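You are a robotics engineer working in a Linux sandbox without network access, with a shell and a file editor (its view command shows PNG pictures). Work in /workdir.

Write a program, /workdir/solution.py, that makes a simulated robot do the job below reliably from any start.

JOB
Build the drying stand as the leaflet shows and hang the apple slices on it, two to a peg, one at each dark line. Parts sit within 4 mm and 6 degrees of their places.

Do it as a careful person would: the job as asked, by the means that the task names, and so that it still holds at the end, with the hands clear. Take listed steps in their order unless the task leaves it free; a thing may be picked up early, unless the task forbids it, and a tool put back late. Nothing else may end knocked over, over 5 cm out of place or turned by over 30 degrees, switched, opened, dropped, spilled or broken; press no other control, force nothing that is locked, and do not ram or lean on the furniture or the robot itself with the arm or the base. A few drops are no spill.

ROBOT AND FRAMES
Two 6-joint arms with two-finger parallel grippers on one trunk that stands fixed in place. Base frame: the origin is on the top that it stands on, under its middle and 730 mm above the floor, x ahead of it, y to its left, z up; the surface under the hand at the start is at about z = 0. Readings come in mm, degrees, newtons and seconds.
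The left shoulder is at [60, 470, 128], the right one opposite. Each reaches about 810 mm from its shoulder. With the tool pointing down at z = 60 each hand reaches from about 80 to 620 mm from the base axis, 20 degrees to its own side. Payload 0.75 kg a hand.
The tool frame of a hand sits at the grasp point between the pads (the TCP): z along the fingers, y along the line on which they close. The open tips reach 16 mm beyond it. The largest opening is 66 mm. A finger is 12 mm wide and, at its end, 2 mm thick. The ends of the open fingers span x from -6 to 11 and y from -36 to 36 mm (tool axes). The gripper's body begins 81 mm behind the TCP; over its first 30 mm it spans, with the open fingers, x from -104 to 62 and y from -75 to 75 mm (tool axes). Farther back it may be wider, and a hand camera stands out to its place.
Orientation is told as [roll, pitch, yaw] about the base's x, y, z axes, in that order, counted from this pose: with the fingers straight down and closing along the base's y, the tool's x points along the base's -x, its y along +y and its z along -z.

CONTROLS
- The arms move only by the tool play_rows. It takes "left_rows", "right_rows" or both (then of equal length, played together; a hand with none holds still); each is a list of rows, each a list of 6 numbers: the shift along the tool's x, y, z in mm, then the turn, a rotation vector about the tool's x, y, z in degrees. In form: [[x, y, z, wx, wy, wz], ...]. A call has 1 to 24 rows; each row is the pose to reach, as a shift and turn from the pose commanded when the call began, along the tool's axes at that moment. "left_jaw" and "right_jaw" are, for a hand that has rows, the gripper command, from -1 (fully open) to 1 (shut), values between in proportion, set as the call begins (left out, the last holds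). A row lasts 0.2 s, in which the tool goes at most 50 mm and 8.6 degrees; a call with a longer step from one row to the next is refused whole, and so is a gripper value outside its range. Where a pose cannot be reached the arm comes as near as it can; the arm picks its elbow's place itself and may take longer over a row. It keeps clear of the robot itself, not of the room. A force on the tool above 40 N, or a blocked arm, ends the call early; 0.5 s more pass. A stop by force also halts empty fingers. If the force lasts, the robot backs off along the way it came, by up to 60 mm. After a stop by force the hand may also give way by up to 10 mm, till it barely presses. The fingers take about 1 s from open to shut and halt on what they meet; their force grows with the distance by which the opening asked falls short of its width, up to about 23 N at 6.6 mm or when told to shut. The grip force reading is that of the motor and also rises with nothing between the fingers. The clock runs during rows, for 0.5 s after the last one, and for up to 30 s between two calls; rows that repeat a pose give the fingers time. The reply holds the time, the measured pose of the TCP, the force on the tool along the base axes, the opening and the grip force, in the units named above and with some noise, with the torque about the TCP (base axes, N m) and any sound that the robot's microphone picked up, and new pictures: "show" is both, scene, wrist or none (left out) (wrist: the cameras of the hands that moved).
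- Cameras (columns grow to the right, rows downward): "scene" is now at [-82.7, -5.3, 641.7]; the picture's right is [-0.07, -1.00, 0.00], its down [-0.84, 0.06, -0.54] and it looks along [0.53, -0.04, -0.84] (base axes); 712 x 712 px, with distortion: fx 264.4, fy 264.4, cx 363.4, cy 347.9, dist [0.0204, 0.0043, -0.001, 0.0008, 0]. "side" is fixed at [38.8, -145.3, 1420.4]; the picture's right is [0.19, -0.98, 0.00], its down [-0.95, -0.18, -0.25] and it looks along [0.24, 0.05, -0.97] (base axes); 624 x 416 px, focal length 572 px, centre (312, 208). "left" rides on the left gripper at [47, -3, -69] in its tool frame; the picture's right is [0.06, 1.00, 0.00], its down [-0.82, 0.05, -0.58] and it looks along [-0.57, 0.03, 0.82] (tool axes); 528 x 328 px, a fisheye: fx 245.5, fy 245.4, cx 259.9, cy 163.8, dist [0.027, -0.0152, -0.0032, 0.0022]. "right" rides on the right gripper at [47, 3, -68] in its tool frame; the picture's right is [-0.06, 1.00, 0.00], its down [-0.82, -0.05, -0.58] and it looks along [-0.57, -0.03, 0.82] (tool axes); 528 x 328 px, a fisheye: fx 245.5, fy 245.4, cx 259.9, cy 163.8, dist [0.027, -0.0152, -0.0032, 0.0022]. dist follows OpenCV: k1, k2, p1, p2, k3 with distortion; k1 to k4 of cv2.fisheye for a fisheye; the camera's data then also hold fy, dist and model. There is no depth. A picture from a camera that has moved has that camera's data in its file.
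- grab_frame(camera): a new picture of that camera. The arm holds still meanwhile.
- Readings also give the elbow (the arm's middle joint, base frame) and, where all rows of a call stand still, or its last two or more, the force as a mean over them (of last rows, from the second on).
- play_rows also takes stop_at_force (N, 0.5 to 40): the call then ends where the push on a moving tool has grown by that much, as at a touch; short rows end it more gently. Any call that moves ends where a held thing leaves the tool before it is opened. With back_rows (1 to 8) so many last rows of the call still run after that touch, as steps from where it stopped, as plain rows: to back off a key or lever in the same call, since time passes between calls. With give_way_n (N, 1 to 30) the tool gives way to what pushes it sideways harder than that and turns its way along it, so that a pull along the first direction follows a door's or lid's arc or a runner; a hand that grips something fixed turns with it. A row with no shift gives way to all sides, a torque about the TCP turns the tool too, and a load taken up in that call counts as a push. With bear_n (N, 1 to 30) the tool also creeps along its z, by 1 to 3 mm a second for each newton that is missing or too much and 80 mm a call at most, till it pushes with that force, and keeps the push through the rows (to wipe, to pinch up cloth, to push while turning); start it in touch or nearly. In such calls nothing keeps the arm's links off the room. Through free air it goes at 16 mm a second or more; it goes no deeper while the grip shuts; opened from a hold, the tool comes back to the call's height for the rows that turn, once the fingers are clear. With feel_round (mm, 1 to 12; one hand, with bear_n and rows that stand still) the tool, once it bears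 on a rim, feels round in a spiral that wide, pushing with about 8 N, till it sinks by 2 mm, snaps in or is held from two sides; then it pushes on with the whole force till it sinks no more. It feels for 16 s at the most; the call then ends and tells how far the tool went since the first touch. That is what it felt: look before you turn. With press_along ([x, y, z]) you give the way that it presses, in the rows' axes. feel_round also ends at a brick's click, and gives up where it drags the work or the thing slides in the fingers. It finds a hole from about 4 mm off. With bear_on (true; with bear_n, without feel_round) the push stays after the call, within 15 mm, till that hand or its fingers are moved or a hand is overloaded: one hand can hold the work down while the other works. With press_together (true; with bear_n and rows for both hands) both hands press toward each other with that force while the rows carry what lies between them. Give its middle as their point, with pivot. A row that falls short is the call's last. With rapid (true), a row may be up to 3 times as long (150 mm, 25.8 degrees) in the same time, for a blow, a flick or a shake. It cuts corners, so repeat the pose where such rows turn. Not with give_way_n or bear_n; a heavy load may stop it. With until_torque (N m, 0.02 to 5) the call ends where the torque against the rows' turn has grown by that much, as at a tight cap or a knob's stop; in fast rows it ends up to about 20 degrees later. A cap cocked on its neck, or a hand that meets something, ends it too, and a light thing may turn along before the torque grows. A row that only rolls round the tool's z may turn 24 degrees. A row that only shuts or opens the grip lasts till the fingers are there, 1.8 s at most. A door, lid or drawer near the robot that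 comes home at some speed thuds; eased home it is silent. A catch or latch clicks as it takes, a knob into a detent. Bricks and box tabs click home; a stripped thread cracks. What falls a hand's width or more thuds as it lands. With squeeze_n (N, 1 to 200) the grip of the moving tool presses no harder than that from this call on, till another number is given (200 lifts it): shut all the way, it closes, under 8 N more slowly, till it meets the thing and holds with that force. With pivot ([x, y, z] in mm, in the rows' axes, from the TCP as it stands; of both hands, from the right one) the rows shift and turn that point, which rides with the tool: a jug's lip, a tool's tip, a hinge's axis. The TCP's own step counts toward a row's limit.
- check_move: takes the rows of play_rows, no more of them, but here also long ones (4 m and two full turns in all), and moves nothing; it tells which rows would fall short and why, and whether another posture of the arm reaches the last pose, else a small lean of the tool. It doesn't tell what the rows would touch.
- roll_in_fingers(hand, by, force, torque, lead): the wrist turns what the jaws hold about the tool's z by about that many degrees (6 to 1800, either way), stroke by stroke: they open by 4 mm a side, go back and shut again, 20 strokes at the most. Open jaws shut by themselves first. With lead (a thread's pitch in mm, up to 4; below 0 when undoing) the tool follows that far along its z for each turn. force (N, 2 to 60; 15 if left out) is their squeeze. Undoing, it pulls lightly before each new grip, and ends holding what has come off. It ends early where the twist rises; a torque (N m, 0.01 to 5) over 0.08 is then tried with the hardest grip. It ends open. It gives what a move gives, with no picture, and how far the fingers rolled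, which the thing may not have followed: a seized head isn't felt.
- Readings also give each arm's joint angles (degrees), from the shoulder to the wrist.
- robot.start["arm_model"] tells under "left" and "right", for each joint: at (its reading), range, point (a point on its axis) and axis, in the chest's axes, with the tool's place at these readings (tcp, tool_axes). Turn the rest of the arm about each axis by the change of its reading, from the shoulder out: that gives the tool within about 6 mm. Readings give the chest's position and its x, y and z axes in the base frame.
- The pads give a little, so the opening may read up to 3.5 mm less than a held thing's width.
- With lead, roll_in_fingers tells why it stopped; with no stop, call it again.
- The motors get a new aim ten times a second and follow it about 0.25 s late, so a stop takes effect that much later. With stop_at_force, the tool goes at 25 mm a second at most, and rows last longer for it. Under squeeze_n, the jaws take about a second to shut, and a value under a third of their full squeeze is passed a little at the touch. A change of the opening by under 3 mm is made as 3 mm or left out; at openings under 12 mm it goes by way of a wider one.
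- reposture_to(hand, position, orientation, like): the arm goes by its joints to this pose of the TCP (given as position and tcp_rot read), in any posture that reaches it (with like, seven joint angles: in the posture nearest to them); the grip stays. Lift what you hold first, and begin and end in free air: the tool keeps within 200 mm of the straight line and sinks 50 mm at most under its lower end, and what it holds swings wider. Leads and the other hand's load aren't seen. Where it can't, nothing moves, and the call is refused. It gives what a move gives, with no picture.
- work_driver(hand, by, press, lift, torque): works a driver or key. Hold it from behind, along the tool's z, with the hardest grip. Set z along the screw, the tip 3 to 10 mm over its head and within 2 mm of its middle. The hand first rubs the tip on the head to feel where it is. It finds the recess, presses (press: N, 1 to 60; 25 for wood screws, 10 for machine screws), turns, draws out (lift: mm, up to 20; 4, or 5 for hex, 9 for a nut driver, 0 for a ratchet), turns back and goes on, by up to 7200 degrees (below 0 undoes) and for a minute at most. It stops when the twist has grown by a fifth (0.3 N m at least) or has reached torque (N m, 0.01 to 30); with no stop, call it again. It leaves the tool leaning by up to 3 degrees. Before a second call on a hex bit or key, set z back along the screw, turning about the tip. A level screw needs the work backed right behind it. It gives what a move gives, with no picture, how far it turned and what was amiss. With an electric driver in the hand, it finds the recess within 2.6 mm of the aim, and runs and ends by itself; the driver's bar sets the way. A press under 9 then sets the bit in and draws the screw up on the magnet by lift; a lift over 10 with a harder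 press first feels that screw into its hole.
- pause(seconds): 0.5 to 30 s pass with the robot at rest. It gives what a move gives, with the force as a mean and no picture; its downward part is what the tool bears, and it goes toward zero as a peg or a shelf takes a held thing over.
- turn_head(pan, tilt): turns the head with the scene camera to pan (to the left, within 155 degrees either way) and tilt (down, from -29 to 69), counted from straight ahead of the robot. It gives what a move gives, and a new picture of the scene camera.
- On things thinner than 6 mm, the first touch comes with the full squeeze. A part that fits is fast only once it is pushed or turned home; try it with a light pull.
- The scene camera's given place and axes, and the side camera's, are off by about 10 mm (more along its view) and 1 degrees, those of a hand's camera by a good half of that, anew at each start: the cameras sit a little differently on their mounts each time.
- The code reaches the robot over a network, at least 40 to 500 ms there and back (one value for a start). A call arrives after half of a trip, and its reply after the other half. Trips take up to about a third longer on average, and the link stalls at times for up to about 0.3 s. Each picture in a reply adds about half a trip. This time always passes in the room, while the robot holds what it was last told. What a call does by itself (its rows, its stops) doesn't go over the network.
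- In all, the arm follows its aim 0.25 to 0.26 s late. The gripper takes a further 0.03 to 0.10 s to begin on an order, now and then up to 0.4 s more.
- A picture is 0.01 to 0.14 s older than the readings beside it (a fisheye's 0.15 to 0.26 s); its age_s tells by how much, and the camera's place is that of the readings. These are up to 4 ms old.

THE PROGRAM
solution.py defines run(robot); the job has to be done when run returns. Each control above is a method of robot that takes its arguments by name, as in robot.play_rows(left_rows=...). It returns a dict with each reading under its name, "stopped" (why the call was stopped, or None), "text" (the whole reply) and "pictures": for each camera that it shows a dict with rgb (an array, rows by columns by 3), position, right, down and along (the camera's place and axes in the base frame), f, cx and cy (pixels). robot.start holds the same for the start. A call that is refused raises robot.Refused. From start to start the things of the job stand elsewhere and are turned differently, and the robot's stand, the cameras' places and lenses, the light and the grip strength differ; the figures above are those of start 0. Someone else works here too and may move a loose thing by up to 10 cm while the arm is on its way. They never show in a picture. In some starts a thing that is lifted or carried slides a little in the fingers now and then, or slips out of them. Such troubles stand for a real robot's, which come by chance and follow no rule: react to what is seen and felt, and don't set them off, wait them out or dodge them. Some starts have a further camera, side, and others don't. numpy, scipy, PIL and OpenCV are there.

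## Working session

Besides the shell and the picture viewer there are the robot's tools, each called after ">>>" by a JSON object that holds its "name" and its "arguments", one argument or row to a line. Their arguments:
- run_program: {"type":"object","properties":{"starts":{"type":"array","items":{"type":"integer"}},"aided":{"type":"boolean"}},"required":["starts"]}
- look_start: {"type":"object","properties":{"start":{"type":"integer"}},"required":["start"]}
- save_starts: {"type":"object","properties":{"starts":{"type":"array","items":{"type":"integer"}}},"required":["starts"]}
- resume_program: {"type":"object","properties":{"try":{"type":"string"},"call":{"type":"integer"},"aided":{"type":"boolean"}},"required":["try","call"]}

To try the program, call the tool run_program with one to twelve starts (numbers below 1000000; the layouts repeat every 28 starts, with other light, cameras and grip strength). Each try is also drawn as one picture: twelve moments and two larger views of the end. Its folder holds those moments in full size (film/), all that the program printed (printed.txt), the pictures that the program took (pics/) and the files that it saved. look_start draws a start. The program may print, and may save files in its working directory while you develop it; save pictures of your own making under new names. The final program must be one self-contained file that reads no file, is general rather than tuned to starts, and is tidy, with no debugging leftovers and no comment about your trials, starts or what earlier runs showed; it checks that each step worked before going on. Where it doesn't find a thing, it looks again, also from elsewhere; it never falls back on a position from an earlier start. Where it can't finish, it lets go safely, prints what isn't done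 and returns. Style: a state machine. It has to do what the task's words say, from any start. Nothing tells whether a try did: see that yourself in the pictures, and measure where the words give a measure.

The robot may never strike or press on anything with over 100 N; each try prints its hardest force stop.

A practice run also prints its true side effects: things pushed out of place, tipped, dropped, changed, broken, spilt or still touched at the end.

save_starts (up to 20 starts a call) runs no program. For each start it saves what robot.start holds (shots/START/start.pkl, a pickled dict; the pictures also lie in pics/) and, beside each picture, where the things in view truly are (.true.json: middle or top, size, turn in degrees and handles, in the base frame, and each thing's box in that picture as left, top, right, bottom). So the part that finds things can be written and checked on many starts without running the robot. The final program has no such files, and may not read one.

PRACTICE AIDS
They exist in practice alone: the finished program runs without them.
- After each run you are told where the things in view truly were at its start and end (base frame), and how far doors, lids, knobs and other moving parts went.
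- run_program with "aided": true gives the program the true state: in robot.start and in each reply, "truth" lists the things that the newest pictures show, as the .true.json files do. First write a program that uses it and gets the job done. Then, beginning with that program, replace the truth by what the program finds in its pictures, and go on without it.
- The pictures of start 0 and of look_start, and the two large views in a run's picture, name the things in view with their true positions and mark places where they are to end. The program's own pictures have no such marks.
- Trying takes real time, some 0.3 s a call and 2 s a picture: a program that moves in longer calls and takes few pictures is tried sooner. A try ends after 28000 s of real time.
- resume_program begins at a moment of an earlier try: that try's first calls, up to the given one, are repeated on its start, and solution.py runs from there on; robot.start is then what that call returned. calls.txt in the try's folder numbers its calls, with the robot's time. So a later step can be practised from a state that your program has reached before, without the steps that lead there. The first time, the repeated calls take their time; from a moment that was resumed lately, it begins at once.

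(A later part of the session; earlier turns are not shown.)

```bash
cd /workdir; sed -n 1625,2000p solution.py
```

```text
# ---------------------------------------------------------------- the job

PARKED = {hand: shift(290, SHOULDER[hand][Y], 320) @ TOOL_DOWN for hand in HANDS}
GAZES = [dict(pan=pan, tilt=tilt) for pan, tilt in ((0, 63), (-18, 57), (18, 57), (0, 50))]
SQUEEZE = {"mast": 200, "bar": 200, "peg": 200, "slice": 5}
FOUND_YAWS = {"foot": (0, 180), "rack": (0, 90), "rest": (0, 180), "bar": (0,), "mast": range(0, 180, 30)}
STORED = {"rest": {f"peg{i}": shift(x, 55.4, 27.4) for i, x in enumerate(REST_SLOTS)},
          "rack": {f"slice{i}": shift(x, y, 37.9) for i, (x, y) in enumerate(RACK_SLOTS)}}
STORED_PLAY = {"rest": spread((1.5, 3, 0.3), (0.2, 0.01, 1.2)), "rack": spread((1, 1, 0.3), (2, 0.01, 1))}
SEATED_PLAY = {"mast": spread((0.3, 0.3, 1), (0.7, 0.7, 0.8)), "bar": spread((0.4, 0.3, 0.5), (0.8, 1, 1)),
               "peg": spread((0.2, 1, 0.2), (1.3, 0.01, 1.3)), "slice": spread((0.7, 2, 0.4), (2, 0.01, 2))}
TIPS = {"mast": (0, 0, 0), "bar": (0, 0, -15), "peg": (0, TENON, 0), "slice": (0, 0, 0)}
GRIP_PLAY = spread((1.5, 0.4, 1.5), (1.5, 3, 1.5))
SURE, CERTAIN = 0.75, 0.85
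# The support that the two ends of its peel give to a held slice, whose other edges are faint in the shade.
PEEL_CREDIT = 0.33
HOME = 1.2
STROKES = {"mast": 13, "bar": 13, "peg": 8, "slice": 11}
# A part that is in by CAUGHT may be stuck. One that is well in will stay or sink home, and is never pulled at.
CAUGHT, WELL_IN = 3, {"mast": 13, "bar": 13, "peg": 9, "slice": np.inf}
# How far toward the hand's camera a part is aimed at each try, as that camera judges range least well.
AIM_OFFSETS = (0.5, 1.6, -0.4, 2.8, -1.6, 0.8, 4, -2.8)
PLACED = (4, 6)
WELL_PLACED = collections.defaultdict(lambda: (3, 5), peg=(2.2, 5))

State = enum.Enum("State", "PREPARE SURVEY TOUR CHOOSE PICK DECIDE HAND_OVER BRING LINE_UP THREAD PUSH WITHDRAW "
                           "RELEASE CHECK ADJUST SEEK PUT_DOWN INSPECT RECOVER GIVE_UP FINISH DONE")
MOST_VISITS = collections.defaultdict(lambda: 60, {State.RECOVER: 10, State.WITHDRAW: 16, State.HAND_OVER: 8,
                                                   State.GIVE_UP: 3, State.FINISH: 2})
WAYS_OUT = {State.GIVE_UP: State.FINISH, State.FINISH: State.DONE}
MOST_ADJUSTMENTS = 3


def lying_doubt(seat, shifts, degrees):
    """The covariance, in its own frame, of a thing that lies flat and may be shifted and turned so much."""
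    into = adjoint(frame(seat[:3, :3].T))
    return into @ spread((shifts, shifts, 0.1), (0.05, 0.05, degrees)) @ into.T


def around(point, doubt):
    """A covariance that is told about a thing's point, in the thing's own frame."""
    return adjoint(shift(*point)) @ doubt @ adjoint(shift(*point)).T


def remoteness(pose):
    return np.linalg.norm(pose[:3, 3] - SHOULDER["right"])


class Job:
    """The state machine; each state is the method of its name and returns the next state."""

    def __init__(self, robot):
        self.world = World()
        self.body = Body(robot, self.world)
        self.state, self.failed, self.visits = State.PREPARE, None, collections.Counter()
        self.order, self.filled = list(PLACES), {"ground": "foot"}
        self.misses = collections.defaultdict(collections.Counter)
        self.unchecked, self.lost, self.faulty, self.inspected = [], [], {}, False
        self.goal = self.part = self.origin = self.plan = self.picture = None
        self.hand, self.grip, self.offset = None, None, np.zeros(3)
        self.engaged, self.seen_in, self.stalls = False, 0, 0

    def step(self):
        """Runs the current state. Trouble leads to recovery, and too many tries at one place to giving up."""
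        self.visits[self.goal, self.state] += 1
        if self.visits[self.goal, self.state] > MOST_VISITS[self.state]:
            self.state = WAYS_OUT.get(self.state, State.GIVE_UP)
            return
        try:
            self.state = getattr(self, self.state.name.lower())()
        except (Trouble, self.body.robot.Refused, ValueError, LookupError, cv2.error) as trouble:
            print(f"Trouble in {self.state.name}: {trouble}")
            self.failed = self.state
            self.state = self.state if self.state in WAYS_OUT else State.RECOVER

    def undone(self):
        return [goal for goal in self.order if goal not in self.filled or goal in self.unchecked or self.faulty.get(goal)]

    # ------------------------------------------------------------ seeing

    @property
    def place(self):
        return PLACES[self.goal]

    @property
    def base(self):
        return self.filled[self.place.on]

    def root(self, name):
        return name if self.world.parent[name] in (None, *HANDS) else self.root(self.world.parent[name])

    def unsettle(self, name, share=1):
        """Allows for a thing's having moved: within its play, or a little in the fingers or on the table."""
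        world = self.world
        if world.parent[name] in HANDS:
            into = adjoint(inverse(world.seat[name]))
            doubt = into @ GRIP_PLAY @ into.T
        elif world.parent[name] is None:
            doubt = lying_doubt(world.seat[name], 2, 0.7 + 100 / SHAPES[kind_of(name)].size)
        else:
            doubt = SEATED_PLAY[kind_of(name)]
        world.loosen(name, doubt * share ** 2)

    def shake(self, name, share=1):
        for member in self.world.family(self.root(name)):
            self.unsettle(member, share)

    def look(self, hand, *names):
        """The supports for these things, and for all that is joined to them, in a new picture of the hand's camera."""
        self.picture = self.body.picture(hand + " camera")
        return {member: share for name in names for member, share in self.fit(hand + " camera", name).items()}

    def fit(self, camera, name):
        """Matches a thing where it should be and then, till it shows well, allows for more and more play."""
        world, slide = self.world, None
        edge_on = kind_of(name) == "slice" and world.parent[name] in HANDS
        if edge_on and world.parent[name] == world.parent[camera]:
            slide = slice_slide(self.picture, inverse(world.pose(camera)) @ world.pose(name))
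        if slide is not None:
            world.seat[name] = world.seat[name] @ shift(*slide)
            self.unsettle(name, slide.any())
        start, best = world.state(), (-1, None, {})
        for share in (0, 1) if edge_on else (0, 1, 3):
            world.restore(start)
            self.shake(name, share)
            found = world.match(camera, self.picture, world.family(self.root(name)))
            if slide is not None:
                found[name] = found.get(name, 0) + PEEL_CREDIT
            merit = self.evidence(name, found, name != self.part) - 0.06 * share
            best = max(best, (merit, world.state(), found), key=lambda entry: entry[0])
            if best[0] >= SURE:
                break
        world.restore(best[1])
        return best[2]

    def expect(self, hand, *names):
        """Raises trouble unless each thing shows where it should; for one out of view, what it stands on must."""
        support = self.look(hand, *names)
        for name in names:
            if self.evidence(name, support, name != self.part) < IN_PLACE:
                raise Trouble(f"the {name} is not where it should be")

    def evidence(self, name, support, indirect=True):
        """The support for a thing; if it is out of view and that will do, for the nearest thing that bears it."""
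        if name in support or not indirect:
            return support.get(name, 0)
        return self.evidence(self.world.parent[name], support) if self.world.parent[name] else SURE

    def borne_out(self, name, support):
        """The best support for a part or for anything that it bears, which could not be there without it."""
        return max(support.get(member, 0) for member in self.world.family(name))

    def find_socket(self, camera, picture):
        """Matches the bare foot, turned round if that fits clearly better: only its socket tells the two ways apart."""
        world = self.world
        support = world.match(camera, picture, ["foot"]).get("foot", 0)
        for _ in range(2):
            kept, needed = world.state(), max(support + 0.08, SURE)
            world.turn_round("foot")
            support = world.match(camera, picture, ["foot"]).get("foot", 0)
            if support < needed:
                world.restore(kept)
                break

    def fit_leaflet(self, camera, picture, doubt):
        """Fits the leaflet, whose shape is known too roughly for the cameras to learn from it."""
        seat = self.world.seat["leaflet"]
        self.world.put("leaflet", None, seat, lying_doubt(seat, doubt, doubt / 6))
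        self.recall("leaflet", picture, self.world.pose(camera))

    def recall(self, name, picture, eye):
        """The support for a thing in a picture that was taken from this pose."""
        self.world.put("memory", None, eye, spread(1, 0.2))
        return self.world.match("memory", picture, [name], 0.4).get(name, 0)

    def views(self, point, distance, sides):
        """Brings a free hand's camera to look at a point from each side in turn, and yields that hand."""
        hands = sorted({*HANDS} - {self.hand}, key=lambda hand: np.linalg.norm(point - SHOULDER[hand]))
        for side in sides:
            for farther, hand in itertools.product((1, 1.3, 1.7), hands):
                if self.world.opening[hand] < OPEN - 6:
                    self.body.grip(hand, OPEN)
                tool = plan_view(self.world, hand, point, distance * farther, side)
                if tool is not None:
                    self.park(OTHER[hand])
                    self.body.travel(hand, tool)
                    yield hand
                    break

    def misplaced(self, goal, limits=None):
        limits = limits or WELL_PLACED[PLACES[goal].kind]
        distance, angle = gap(PLACES[goal].seat, self.world.seat[self.filled[goal]])
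        return distance > limits[0] or angle > limits[1]

    def locate(self, hand):
        """The support for the part on its base: at its seat or, if that fits clearly better, along the way in."""
        world, place = self.world, self.place
        support = self.borne_out(self.part, self.look(hand, self.part))
        if support < CERTAIN and not world.children(self.part):
            start = world.state()
            outs = (4, 8, 12, 17) if place.kind != "slice" else (-8, -4, 4, 8) if support >= IN_PLACE else range(-34, 35, 5)
            seats = [shift(*place.out * out) @ place.seat for out in outs]
            other = world.choose(hand + " camera", self.picture, self.part, self.base, seats, SEATED_PLAY[place.kind])
            if other.get(self.part, 0) > min(CERTAIN, max(support + 0.25, IN_PLACE)) and other[self.part] > support + 0.1:
                return other[self.part]
            world.restore(start)
        return support

    def lose(self, name):
        """Notes that a part, and all that it bore, has to be sought."""
        world = self.world
        for member in world.family(name):
            if world.parent[member] not in STORED:
                world.put(member, None, world.pose(member), spread(1, 1))
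            self.filled = {goal: part for goal, part in self.filled.items() if part != member}
            self.lost += [member] * (member not in self.lost)
        self.unchecked = [goal for goal in self.unchecked if goal in self.filled]

    # ------------------------------------------------------------ moving

    def park(self, hand):
        if gap(self.world.pose(hand), PARKED[hand])[0] > 40:
            self.body.travel(hand, PARKED[hand])

    def take(self):
        """Comes up to the part, looking on the way, and shuts the fingers on it. Tells what it sat on, and how."""
        world, body, name, hand, grip = self.world, self.body, self.part, self.plan.hand, self.plan.grip
        hold = self.plan.copy @ grip.pose
        body.grip(hand, grip.opening)
        body.travel(hand, world.pose(name) @ hold @ shift(z=-60))
        self.expect(hand, name)
        body.slide(hand, world.pose(name) @ hold @ shift(z=-25))
        self.expect(hand, name)
        body.slide(hand, world.pose(name) @ hold @ shift(z=-8))
        body.settle(hand, world.pose(name) @ hold, within=(1.5, 1, 1.5))
        body.relax(hand)
        if not self.holds(hand, grip):
            raise Trouble(f"the fingers missed the {name}")
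        self.shake(name, 0.5)
        origin = world.parent[name], world.seat[name]
        world.put(name, hand, inverse(grip.pose), np.zeros((6, 6)))
        self.unsettle(name)
        self.hand, self.grip, self.offset, self.inspected = hand, grip, np.zeros(3), False
        return origin

    def holds(self, hand, grip):
        """Shuts the fingers and tells whether they stop at the part's width."""
        for _ in range(2):
            self.body.grip(hand, 0, SQUEEZE[kind_of(self.part)])
        return -4 < self.world.opening[hand] - grip.width < 3

    def let_go(self, parent, seat, doubt):
        """Opens the fingers, takes it that the part now sits so, and backs off."""
        hand = self.hand
        self.body.relax(hand)
        self.body.grip(hand, self.grip.opening)
        self.world.put(self.part, parent, seat, doubt)
        self.hand, self.engaged = None, False
        self.body.slide(hand, self.world.pose(hand) @ shift(z=-60))

    def way_on(self):
        """The best plan for the held part, as it now sits in the fingers."""
        world, misses = self.world, self.misses[self.goal]
        self.grip = self.grip._replace(pose=inverse(world.seat[self.part]))
        return plan_putting(world, self.hand, self.part, self.grip, self.place, world.pose(self.base), misses)

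    def aim(self, out):
        """The tool pose that holds the part so far out from its seat."""
        return (self.world.pose(self.base) @ shift(*self.offset) @ way_in(self.place, self.plan.copy, self.plan.slant, out)
                @ inverse(self.world.seat[self.part]))

    def from_seat(self, name):
        """Where something is from the place's seat: how far out along the way in, and its offset across that."""
        offset = (inverse(self.world.pose(self.base)) @ self.world.pose(name) - self.place.seat)[:3, 3]
        return offset @ self.place.out, offset - self.place.out * (offset @ self.place.out)

    def tip(self):
        """The end of the held part that meets the place first, in the tool's frame and with the place's axes."""
        return self.world.seat[self.part] @ inverse(self.plan.copy) @ shift(*TIPS[self.place.kind])

    def creep(self, out):
        """Brings the part on to so far out, and tells by how much its tip is then off the way in."""
        along, tool, tip = abs(self.place.out), self.aim(out), self.tip()
        self.body.creep(self.hand, tool, tip, np.r_[0.15 + 0.85 * along, (0.7 + along) * DEG])
        return np.linalg.norm((inverse(tool @ tip) @ self.world.pose(self.hand) @ tip)[:3, 3] * (1 - along))

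    def note_miss(self):
        self.misses[self.goal].update([self.hand, (self.hand, self.grip.sort)])

    def engage(self, out):
        """Notes that the part meets its place, so far out, and returns the state that brings it home."""
        self.engaged, self.seen_in, self.stalls, self.failed = True, self.place.depth - out, 0, None
        return State.THREAD if self.place.kind == "slice" else State.PUSH

    def gauge(self):
        """Looks how far out the part still is after it has touched its place; once in, it keeps to the line it found."""
        self.shake(self.base)
        self.unsettle(self.part, 0.3)
        self.expect(self.hand, self.base, self.part)
        out, across = self.from_seat(self.part)
        self.seen_in = self.place.depth - out
        if self.place.kind == "peg" and self.seen_in > 4:
            self.offset = np.clip(across, -2.5, 2.5)
        return out

    def wiggle(self, tool):
        """Circles the pushed part about the way in, and twists a peg as far as the arm may, to free it from the rim."""
        world, seat = self.world, self.world.seat[self.part] @ inverse(self.plan.copy)
        across, postures = np.cross(self.place.out, (1, 0, 0)), []
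        for phase in np.linspace(0, 4 * np.pi, 25):
            size = min(phase, 4 * np.pi - phase, 2) / 2
            sway = shift(*1.5 * size * (np.cos(phase) * across + (np.sin(phase), 0, 0)))
            for degrees in (10, 6, 3, 0) if self.place.kind == "peg" else (0,):
                joints = world.joints_for(self.hand, tool @ seat @ sway @ turn(Y, degrees * DEG * np.sin(phase / 2))
                                          @ inverse(seat))
                if leeway(joints) > 3:
                    break
            postures.append(joints)
        self.body.follow(self.hand, postures, 12 if self.place.kind == "peg" else 2, False)

    # ------------------------------------------------------------ states: getting to know the table

    def prepare(self):
        """Learns where each hand's camera sits from the fingers in its picture, and clears the head's view."""
        world, body, start = self.world, self.body, self.body.robot.start
        world.put("scene", "head", np.eye(4), HEAD_MOUNT)
        for hand in HANDS:
            picture = Picture(start["pictures"][hand])
            world.put(hand + " camera", hand, inverse(read_tool(start, hand)) @ picture.pose, CAMERA_MOUNT)
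            world.match(hand + " camera", picture, [hand])
        for hand in HANDS:
            body.anchor(hand, solve(hand, shift(*world.pose(hand)[:2, 3], PARKED[hand][Z, 3]) @ TOOL_DOWN))
            body.slide(hand, PARKED[hand], 40)
        body.robot.turn_head(**GAZES[0])
        return State.SURVEY

    def survey(self):
        """Finds, from the head, all that is not known yet or has been moved."""
        world, picture = self.world, self.body.picture("scene")
        astray = [name for name in FOUND_YAWS if name not in world.seat or world.parent[name] is None
                  and world.match("scene", picture, world.family(name)).get(name, 1) < IN_PLACE]
        for name in {"mast", "bar"} & {*astray} & {*world.seat}:
            astray.remove(name)
            self.lose(name)
        search = Search(picture, world.pose("scene"))
        outline = search.table_outline()
        search.keep_to(outline)
        if "leaflet" not in world.seat:
            leaflet = search.leaflet()
            if leaflet is None:
                raise Trouble("the leaflet is nowhere to be seen")
            world.lay_table(outline)
            world.put("leaflet", None, leaflet, spread(1, 1))
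        search.blank(world, [name for name in world.things() if self.root(name) not in astray + self.lost])
        for name in astray:
            old = world.seat.get(name)
            found = find([search], name, LYING[name][:1])
            if not found:
                raise Trouble(f"the {name} is nowhere to be seen")
            seats = [found[0] @ turn(Z, yaw * DEG) for yaw in FOUND_YAWS[name]]
            if old is not None:
                seats = [min(seats + [seat @ HALF_TURNS[1] for seat in seats], key=lambda seat: gap(old, seat)[1])]
            for child, seat in STORED.get(name, {}).items() if old is None else ():
                world.put(child, name, seat, STORED_PLAY[name])
            world.choose("scene", picture, name, None, seats, lying_doubt(found[0], 20, 12 if name == "mast" else 3))
            search.eye = world.pose("scene")
            search.blank(world, world.family(name))
        if not world.children("foot"):
            self.find_socket("scene", picture)
        if self.goal:
            return State.CHOOSE
        self.fit_leaflet("scene", picture, 20)
        return State.TOUR

    def tour(self):
        """Looks at the things from close by, which also teaches the arms' errors."""
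```

```bash
cd /workdir; sed -n 2000,2352p solution.py
```

```text
        """Looks at the things from close by, which also teaches the arms' errors."""
        world, body = self.world, self.body
        for hand, sights in (("left", ("rest", "foot", "rest")), ("right", ("rack", "foot", "bar", "foot"))):
            for number, name in enumerate(sights):
                point = world.pose(name)[:3, 3] + 20 * UP
                side = unit(SHOULDER[hand] - point) * (0.6, 0.6, 0) + UP + turn(Z, 2.0 * number)[:3, 0] * 0.5
                tool = plan_view(world, hand, point, 230 if number else 320, side)
                if tool is None:
                    continue
                body.travel(hand, tool)
                camera, seat = hand + " camera", world.seat[name]
                picture = body.picture(camera)
                if name == "foot":
                    self.find_socket(camera, picture)
                elif number:
                    world.match(camera, picture, world.family(name))
                else:
                    seats = [seat @ turn(Z, yaw * DEG) for yaw in FOUND_YAWS[name]]
                    world.choose(camera, picture, name, None, seats, lying_doubt(seat, 8, 2))
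                for other in FOUND_YAWS:
                    if other != name:
                        world.match(camera, picture, world.family(other))
                self.fit_leaflet(camera, picture, 10)
                picture.hidden[:] = 0
                world.match(camera, picture, [hand])
            self.park(hand)
        self.order = working_order(world.pose("foot"))
        return State.CHOOSE

    # ------------------------------------------------------------ states: one part after the other

    def choose(self):
        """Settles what is in doubt first; then takes the next empty place, with a look over the stand between stages."""
        if self.hand:
            return State.DECIDE
        if self.unchecked or self.lost:
            return State.CHECK if self.unchecked else State.SEEK
        for self.goal in self.order:
            if self.goal not in self.filled:
                first_slice = self.place.kind == "slice" and "slice" not in map(kind_of, self.filled.values())
                return State.INSPECT if first_slice and not self.inspected else State.PICK
        return State.FINISH if self.inspected else State.INSPECT

    def pick(self):
        """Lifts the nearest spare part that can be brought to the place; strays go first."""
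        world = self.world
        spare = [name for name in world.things() if kind_of(name) == self.place.kind and name not in self.filled.values()]
        for name in sorted(spare, key=lambda name: (world.parent[name] in STORED, remoteness(world.pose(name)))):
            self.part, self.plan = name, plan_picking(world, name, self.place, world.pose(self.base), self.misses[self.goal])
            if np.isfinite(self.plan.cost):
                break
        else:
            raise Trouble(f"no hand can bring a {self.place.kind} to the {self.goal}")
        self.park(OTHER[self.plan.hand])
        self.origin = self.take()
        self.body.slide(self.hand, shift(z=LIFT) @ world.pose(self.hand))
        self.expect(self.hand, self.part)
        return State.DECIDE

    def decide(self):
        """Chooses between bringing the held part, passing it to the other hand and putting it down."""
        self.plan = self.way_on()
        if np.isinf(self.plan.cost):
            return State.PUT_DOWN
        return State.BRING if self.plan.hand == self.hand else State.HAND_OVER

    def hand_over(self):
        """Holds the part out before the trunk, where the other hand takes it."""
        world, body, giver, held = self.world, self.body, self.hand, self.grip
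        meeting = plan_meeting(world, giver, self.part, held, self.plan.grip)
        if meeting is None:
            return State.PUT_DOWN
        body.travel(giver, meeting[0])
        body.relax(giver)
        self.unsettle(self.part, 0.5)
        self.expect(giver, self.part)
        self.plan = self.plan._replace(copy=meeting[1])
        self.take()
        body.grip(giver, held.opening)
        body.slide(giver, world.pose(giver) @ shift(z=-60))
        self.park(giver)
        self.expect(self.hand, self.part)
        return State.DECIDE

    def bring(self):
        """Carries the part to just before its place, and checks that both are as expected."""
        self.body.travel(self.hand, self.aim(self.place.depth + STAND_OFF[self.plan.slant]))
        self.unsettle(self.part, 0.5 if self.place.kind == "slice" else 1)
        self.expect(self.hand, self.base, self.part)
        return State.LINE_UP

    def line_up(self):
        """Comes up to the place from straight ahead, so that no joint has to turn back at the last."""
        body, hand, depth = self.body, self.hand, self.place.depth
        toward_camera = unit(self.from_seat(hand + " camera")[1])
        self.offset = toward_camera * AIM_OFFSETS[self.misses[self.goal][hand] % len(AIM_OFFSETS)]
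        body.slide(hand, self.aim(depth + 14))
        self.unsettle(self.part, 0.2)
        self.expect(hand, self.base, self.part)
        body.slide(hand, self.aim(depth + 7), free=False)
        self.creep(depth + 5)
        self.unsettle(self.part, 0.2)
        self.expect(hand, self.base, self.part)
        for out in (3, 2, 1):
            if self.creep(depth + out) < (1.5 if self.place.kind == "slice" else 0.7):
                break
        return self.engage(depth)

    def thread(self):
        """Leads a slice just over the end of its peg and, once it is seen to be on, along to its line."""
        self.offset, just_on = np.zeros(3), self.place.depth - STROKES["slice"]
        if self.from_seat(self.part)[0] > just_on:
            self.body.slide(self.hand, self.aim(just_on), 5)
            if self.gauge() > just_on + 5.5:
                return State.WITHDRAW
        self.body.slide(self.hand, self.aim(6), 8)
        self.shake(self.base)
        self.expect(self.hand, self.base)
        self.body.settle(self.hand, self.aim(0), self.tip(), 1.3 + abs(self.place.out))
        return State.RELEASE

    def push(self):
        """Makes one stroke, short enough not to tip the stand, and looks how far the part got."""
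        place, (before, _) = self.place, self.from_seat(self.part)
        target = max(min(before, place.depth + 1) - STROKES[place.kind], -3)
        tool = self.aim(target)
        if before > place.depth - 1 and not self.stalls:
            self.creep(target)
        else:
            self.body.slide(self.hand, tool, 3, False)
        after, stalled = self.gauge(), max(target + 4.5, 3)
        if stalled < after < place.depth + (0.3 if place.kind == "peg" else 4):
            self.wiggle(tool)
            after = self.gauge()
        self.stalls = self.stalls + 1 if after > min(stalled, before - 1) else 0
        if after < (3 if self.stalls else HOME):
            return State.RELEASE
        if self.stalls < 2 and after < place.depth - 0.3:
            return State.PUSH
        return State.WITHDRAW

    def withdraw(self):
        """Draws the part straight back for a new try, but lets go of one that is well in or that doesn't come free."""
        world, body, hand, place = self.world, self.body, self.hand, self.place
        if self.seen_in > (CAUGHT if self.failed is State.WITHDRAW else WELL_IN[place.kind]):
            return State.RELEASE
        self.engaged, self.failed = self.seen_in > CAUGHT, None
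        way = world.pose(self.base)[:3, :3] @ place.out
        body.relax(hand)
        body.slide(hand, shift(*way * max(place.depth + 8 - self.from_seat(self.part)[0], 8)) @ world.pose(hand), 5, False)
        self.engaged &= place.kind == "peg"
        self.note_miss()
        out = self.gauge()
        if self.seen_in > CAUGHT:
            return self.engage(out)
        self.engaged = False
        body.slide(hand, shift(*way * max(place.depth + STAND_OFF[self.plan.slant] - out, 5)) @ world.pose(hand))
        return State.LINE_UP if self.way_on().hand == hand else State.DECIDE

    def release(self):
        """Lets go, a slice only once it rests on its peg, and looks whether the part sits at its place."""
        hand, place, (out, _) = self.hand, self.place, self.from_seat(self.part)
        if place.kind == "slice" and self.failed is not State.RELEASE:
            self.body.slide(hand, shift(z=-HANG) @ self.world.true_tool(hand, self.body.drives[hand].aim), 4)
        self.filled[self.goal], self.failed = self.part, None
        self.unchecked.append(self.goal)
        self.shake(self.base)
        self.let_go(self.base, shift(*place.out * out * (place.out[Z] == 0)) @ place.seat,
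                    SEATED_PLAY[place.kind] + spread(out * place.out[Z] * UP, 0))
        if self.locate(hand) >= IN_PLACE and not self.misplaced(self.goal):
            self.unchecked.pop()
        return State.CHOOSE

    def check(self):
        """Looks from other sides at a part that did not show at its place."""
        world, self.goal = self.world, self.unchecked[0]
        self.part, pose = self.filled[self.goal], world.pose(self.base) @ self.place.seat
        middle, sightings, faults = carry(pose, [SHAPES[self.place.kind].middle])[0], [], []
        sides = [pose[:3, :3] @ side for side in ((0.8, -0.5, 1), (-0.8, -0.5, 1), (0, -0.2, 1))]
        for hand in self.views(middle, 190, sides):
            world.put(self.part, self.base, self.place.seat, SEATED_PLAY[self.place.kind] * 2)
            support = self.locate(hand)
            if support >= IN_PLACE:
                sightings.append((support, self.misplaced(self.goal), world.seat[self.part]))
                faults.append(self.misplaced(self.goal, PLACED))
                if support >= CERTAIN and not sightings[-1][1]:
                    break
        if not sightings and self.failed is not State.CHECK:
            raise Trouble(f"the {self.part} doesn't show at its place")
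        self.unchecked.pop(0)
        if not sightings:
            self.lose(self.part)
            return State.CHOOSE
        _, misplaced, seat = max(sightings, key=lambda sighting: sighting[0] - 0.08 * sighting[1])
        world.put(self.part, self.base, seat, SEATED_PLAY[self.place.kind])
        self.faulty[self.goal] = misplaced and np.mean(faults) > 0.5
        mendable = not world.children(self.part) and self.visits[self.goal, State.ADJUST] < MOST_ADJUSTMENTS
        return State.ADJUST if misplaced and mendable else State.CHOOSE

    def adjust(self):
        """Takes a part again where it sits, to bring it right home."""
        self.plan = plan_retaking(self.world, self.part, self.place, self.world.pose(self.base))
        if np.isinf(self.plan.cost):
            return State.CHOOSE
        self.unchecked.append(self.goal)
        self.park(OTHER[self.plan.hand])
        self.take()
        del self.filled[self.unchecked.pop()]
        state = self.engage(self.from_seat(self.part)[0])
        self.gauge()
        return state

    def inspect(self):
        """Looks the whole stand over; parts that don't show at their places get a closer check."""
        pose, seen = self.world.pose("bar"), set()
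        for hand in self.views(carry(pose, [(0, -60, 0)])[0], 280, [pose[:3, :3] @ (x, -0.5, 1) for x in (-0.5, 0.5)]):
            self.shake("bar", 0.5)
            support = self.look(hand, "bar")
            seen |= {name for name in self.filled.values()
                     if self.borne_out(name, support) >= (IN_PLACE if self.world.children(name) else SURE)}
        self.unchecked = [goal for goal in self.order
                          if goal in self.filled and (self.filled[goal] not in seen or self.misplaced(goal))]
        self.faulty, self.inspected = {}, True
        return State.CHOOSE

    # ------------------------------------------------------------ states: when something has gone wrong

    def recover(self):
        """Finds out what the fingers still hold, and gets both hands clear."""
        world, body = self.world, self.body
        for hand in HANDS:
            body.relax(hand)
        if self.hand and not self.holds(self.hand, self.grip):
            pose = world.pose(self.part)
            height = (world.pose(self.origin[0]) @ self.origin[1])[Z, 3]
            world.put(self.part, None, shift(z=height - pose[Z, 3]) @ pose, spread(1, 1))
            self.hand, self.engaged = None, False
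        if self.engaged:
            return State.RELEASE if self.failed is State.RELEASE else State.WITHDRAW
        if self.failed in (State.SURVEY, State.SEEK):
            body.robot.turn_head(**GAZES[self.visits[self.goal, State.RECOVER] % len(GAZES)])
        if self.hand and self.failed in (State.BRING, State.LINE_UP):
            self.note_miss()
        if not self.hand and self.part and self.part not in self.filled.values():
            self.lose(self.part)
        for hand in sorted(HANDS, key=lambda hand: hand == self.hand):
            if hand != self.hand:
                body.grip(hand, min(max(world.opening[hand], 16) + 8, OPEN))
                if Space(world, hand, world.opening[hand]).clearance(solve(hand, world.pose(hand))) < TRAVEL_MARGIN:
                    body.slide(hand, world.pose(hand) @ shift(z=-50))
            self.park(hand)
        if self.hand:
            self.unsettle(self.part, 2)
            if self.look(self.hand, self.part).get(self.part, 0) < IN_PLACE:
                return State.PUT_DOWN
            if self.visits[self.goal, State.RECOVER] % 3 == 0:
                self.unchecked += [self.place.on] * (self.place.on in PLACES)
                return State.PUT_DOWN
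        return State.SURVEY

    def seek(self):
        """Looks from three sides for a lost part: where it was last, then wherever the head sees its like."""
        world, name = self.world, self.lost[0]
        kind, known = kind_of(name), [other for other in world.things() if other not in self.lost]
        for hand in HANDS:
            self.park(hand)
        overview = Search(self.body.picture("scene"), world.pose("scene"))
        overview.blank_for(kind, world, known)
        finds = [(IN_PLACE + 0.05, None)]
        for guess in [world.pose(name)] + find([overview], kind, resting(kind), 2)[:4]:
            spot, searches = carry(guess, [SHAPES[kind].middle])[0] * (1, 1, 0) + 30 * UP, []
            sides = (turn(Z, RANDOM.uniform(0, 2) + np.array([0, 2.1, 4.2])) @ (0.6, 0, 1, 0))[:, :3]
            for hand in self.views(spot, 190 + 1.3 * SHAPES[kind].size, sides):
                if self.look(hand, *STORED, "foot").get(name, 0) >= SURE:
                    self.lost.remove(name)
                    return State.CHOOSE
                searches.append(Search(self.picture, world.pose(hand + " camera")))
                searches[-1].blank_for(kind, world, known)
            finds += self.identify(name, searches, spot) if len(searches) > 1 else []
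            support, seat = max(finds, key=lambda entry: entry[0])
            if support >= CERTAIN:
                break
        if seat is None:
            raise Trouble(f"the {name} is nowhere to be seen")
        world.put(name, None, seat, around(SHAPES[kind].middle, spread(2, 2)))
        self.lost.remove(name)
        return State.CHOOSE

    def identify(self, name, searches, near):
        """Fits a part at each likely pose, and lists the results with the support that the best two pictures give."""
        world, kind = self.world, kind_of(name)
        shape, known = SHAPES[kind], [other for other in world.things() if other not in self.lost]
        start, finds = world.state(), []

        def likely(pose):
            return world.has_room(kind, pose, known) and sum(search.has_colour(shape, pose) for search in searches) > 1

        for loose in (0, 1):
            poses = [*filter(likely, find(searches, kind, resting(kind), 8, loose, near))]
            for pose, flip in itertools.product(poses[:6], FLIPS[kind]):
                world.restore(start)
                doubt = spread(3, 4) if loose else lying_doubt(pose @ flip, 2, 3)
                doubt = doubt + spread(0.04 * np.ptp(shape.bounds, axis=0), 0.3)
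                world.put(name, None, pose @ flip, around(shape.middle, doubt))
                supports = [self.recall(name, search.picture, search.eye) for search in searches * 2][len(searches):]
                if likely(world.seat[name]):
                    finds.append((np.mean(sorted(supports)[-2:]), world.seat[name]))
        world.restore(start)
        return finds

    def put_down(self):
        """Sets the held part down to be taken anew: where it came from or, if that doesn't show, on a free spot."""
        world, body, hand = self.world, self.body, self.hand
        home = world.pose(self.origin[0]) @ self.origin[1]
        for homes in ([home], []):
            pose = plan_laying(world, hand, self.part, self.grip, homes)
            if pose is None:
                raise Trouble(f"there is no place to put the {self.part} down")
            parent = self.origin[0] if self.origin[0] in STORED and gap(pose, home)[0] < 1 else None
            seat = inverse(world.pose(parent)) @ pose
            body.travel(hand, shift(z=LIFT) @ pose @ inverse(world.seat[self.part]))
            if not parent or max(self.look(hand, parent).values(), default=SURE) >= IN_PLACE:
                break
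        tool = world.pose(parent) @ seat @ inverse(world.seat[self.part])
        body.settle(hand, shift(z=24) @ tool)
        body.slide(hand, tool, 4)
        self.let_go(parent, seat, STORED_PLAY.get(parent, spread(1, 1)))
        self.lose(self.part)
        return State.CHOOSE

    def give_up(self):
        """Leaves the held part in its place if it is well in, and otherwise puts it down."""
        if self.engaged and self.failed is not State.GIVE_UP:
            self.withdraw()
        if self.engaged:
            self.release()
        if self.hand:
            self.put_down()
        return State.FINISH

    def finish(self):
        """Takes the hands clear of the stand."""
        for hand in {*HANDS} - {self.hand}:
            self.park(hand)
        return State.DONE


def run(robot):
    job = Job(robot)
    while job.state is not State.DONE:
        job.step()
    undone = job.undone()
    print("Not done: " + ", ".join(undone) if undone else "The stand is built and all slices hang at their lines.")
```

```bash
cd /workdir; cp solution.py dev/built_044.py; rm -rf runs/043_*/lk runs/043_*/pics runs/042_*/lk runs/042_*/pics runs/041_*/lk runs/041_*/pics; du -sh runs; python -m pyflakes solution.py 2>&1 | head; grep -n "open(\|import os\|pickle\|DEBUG" solution.py
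```

```text
1.8G	runs
python3.13: No module named pyflakes
```

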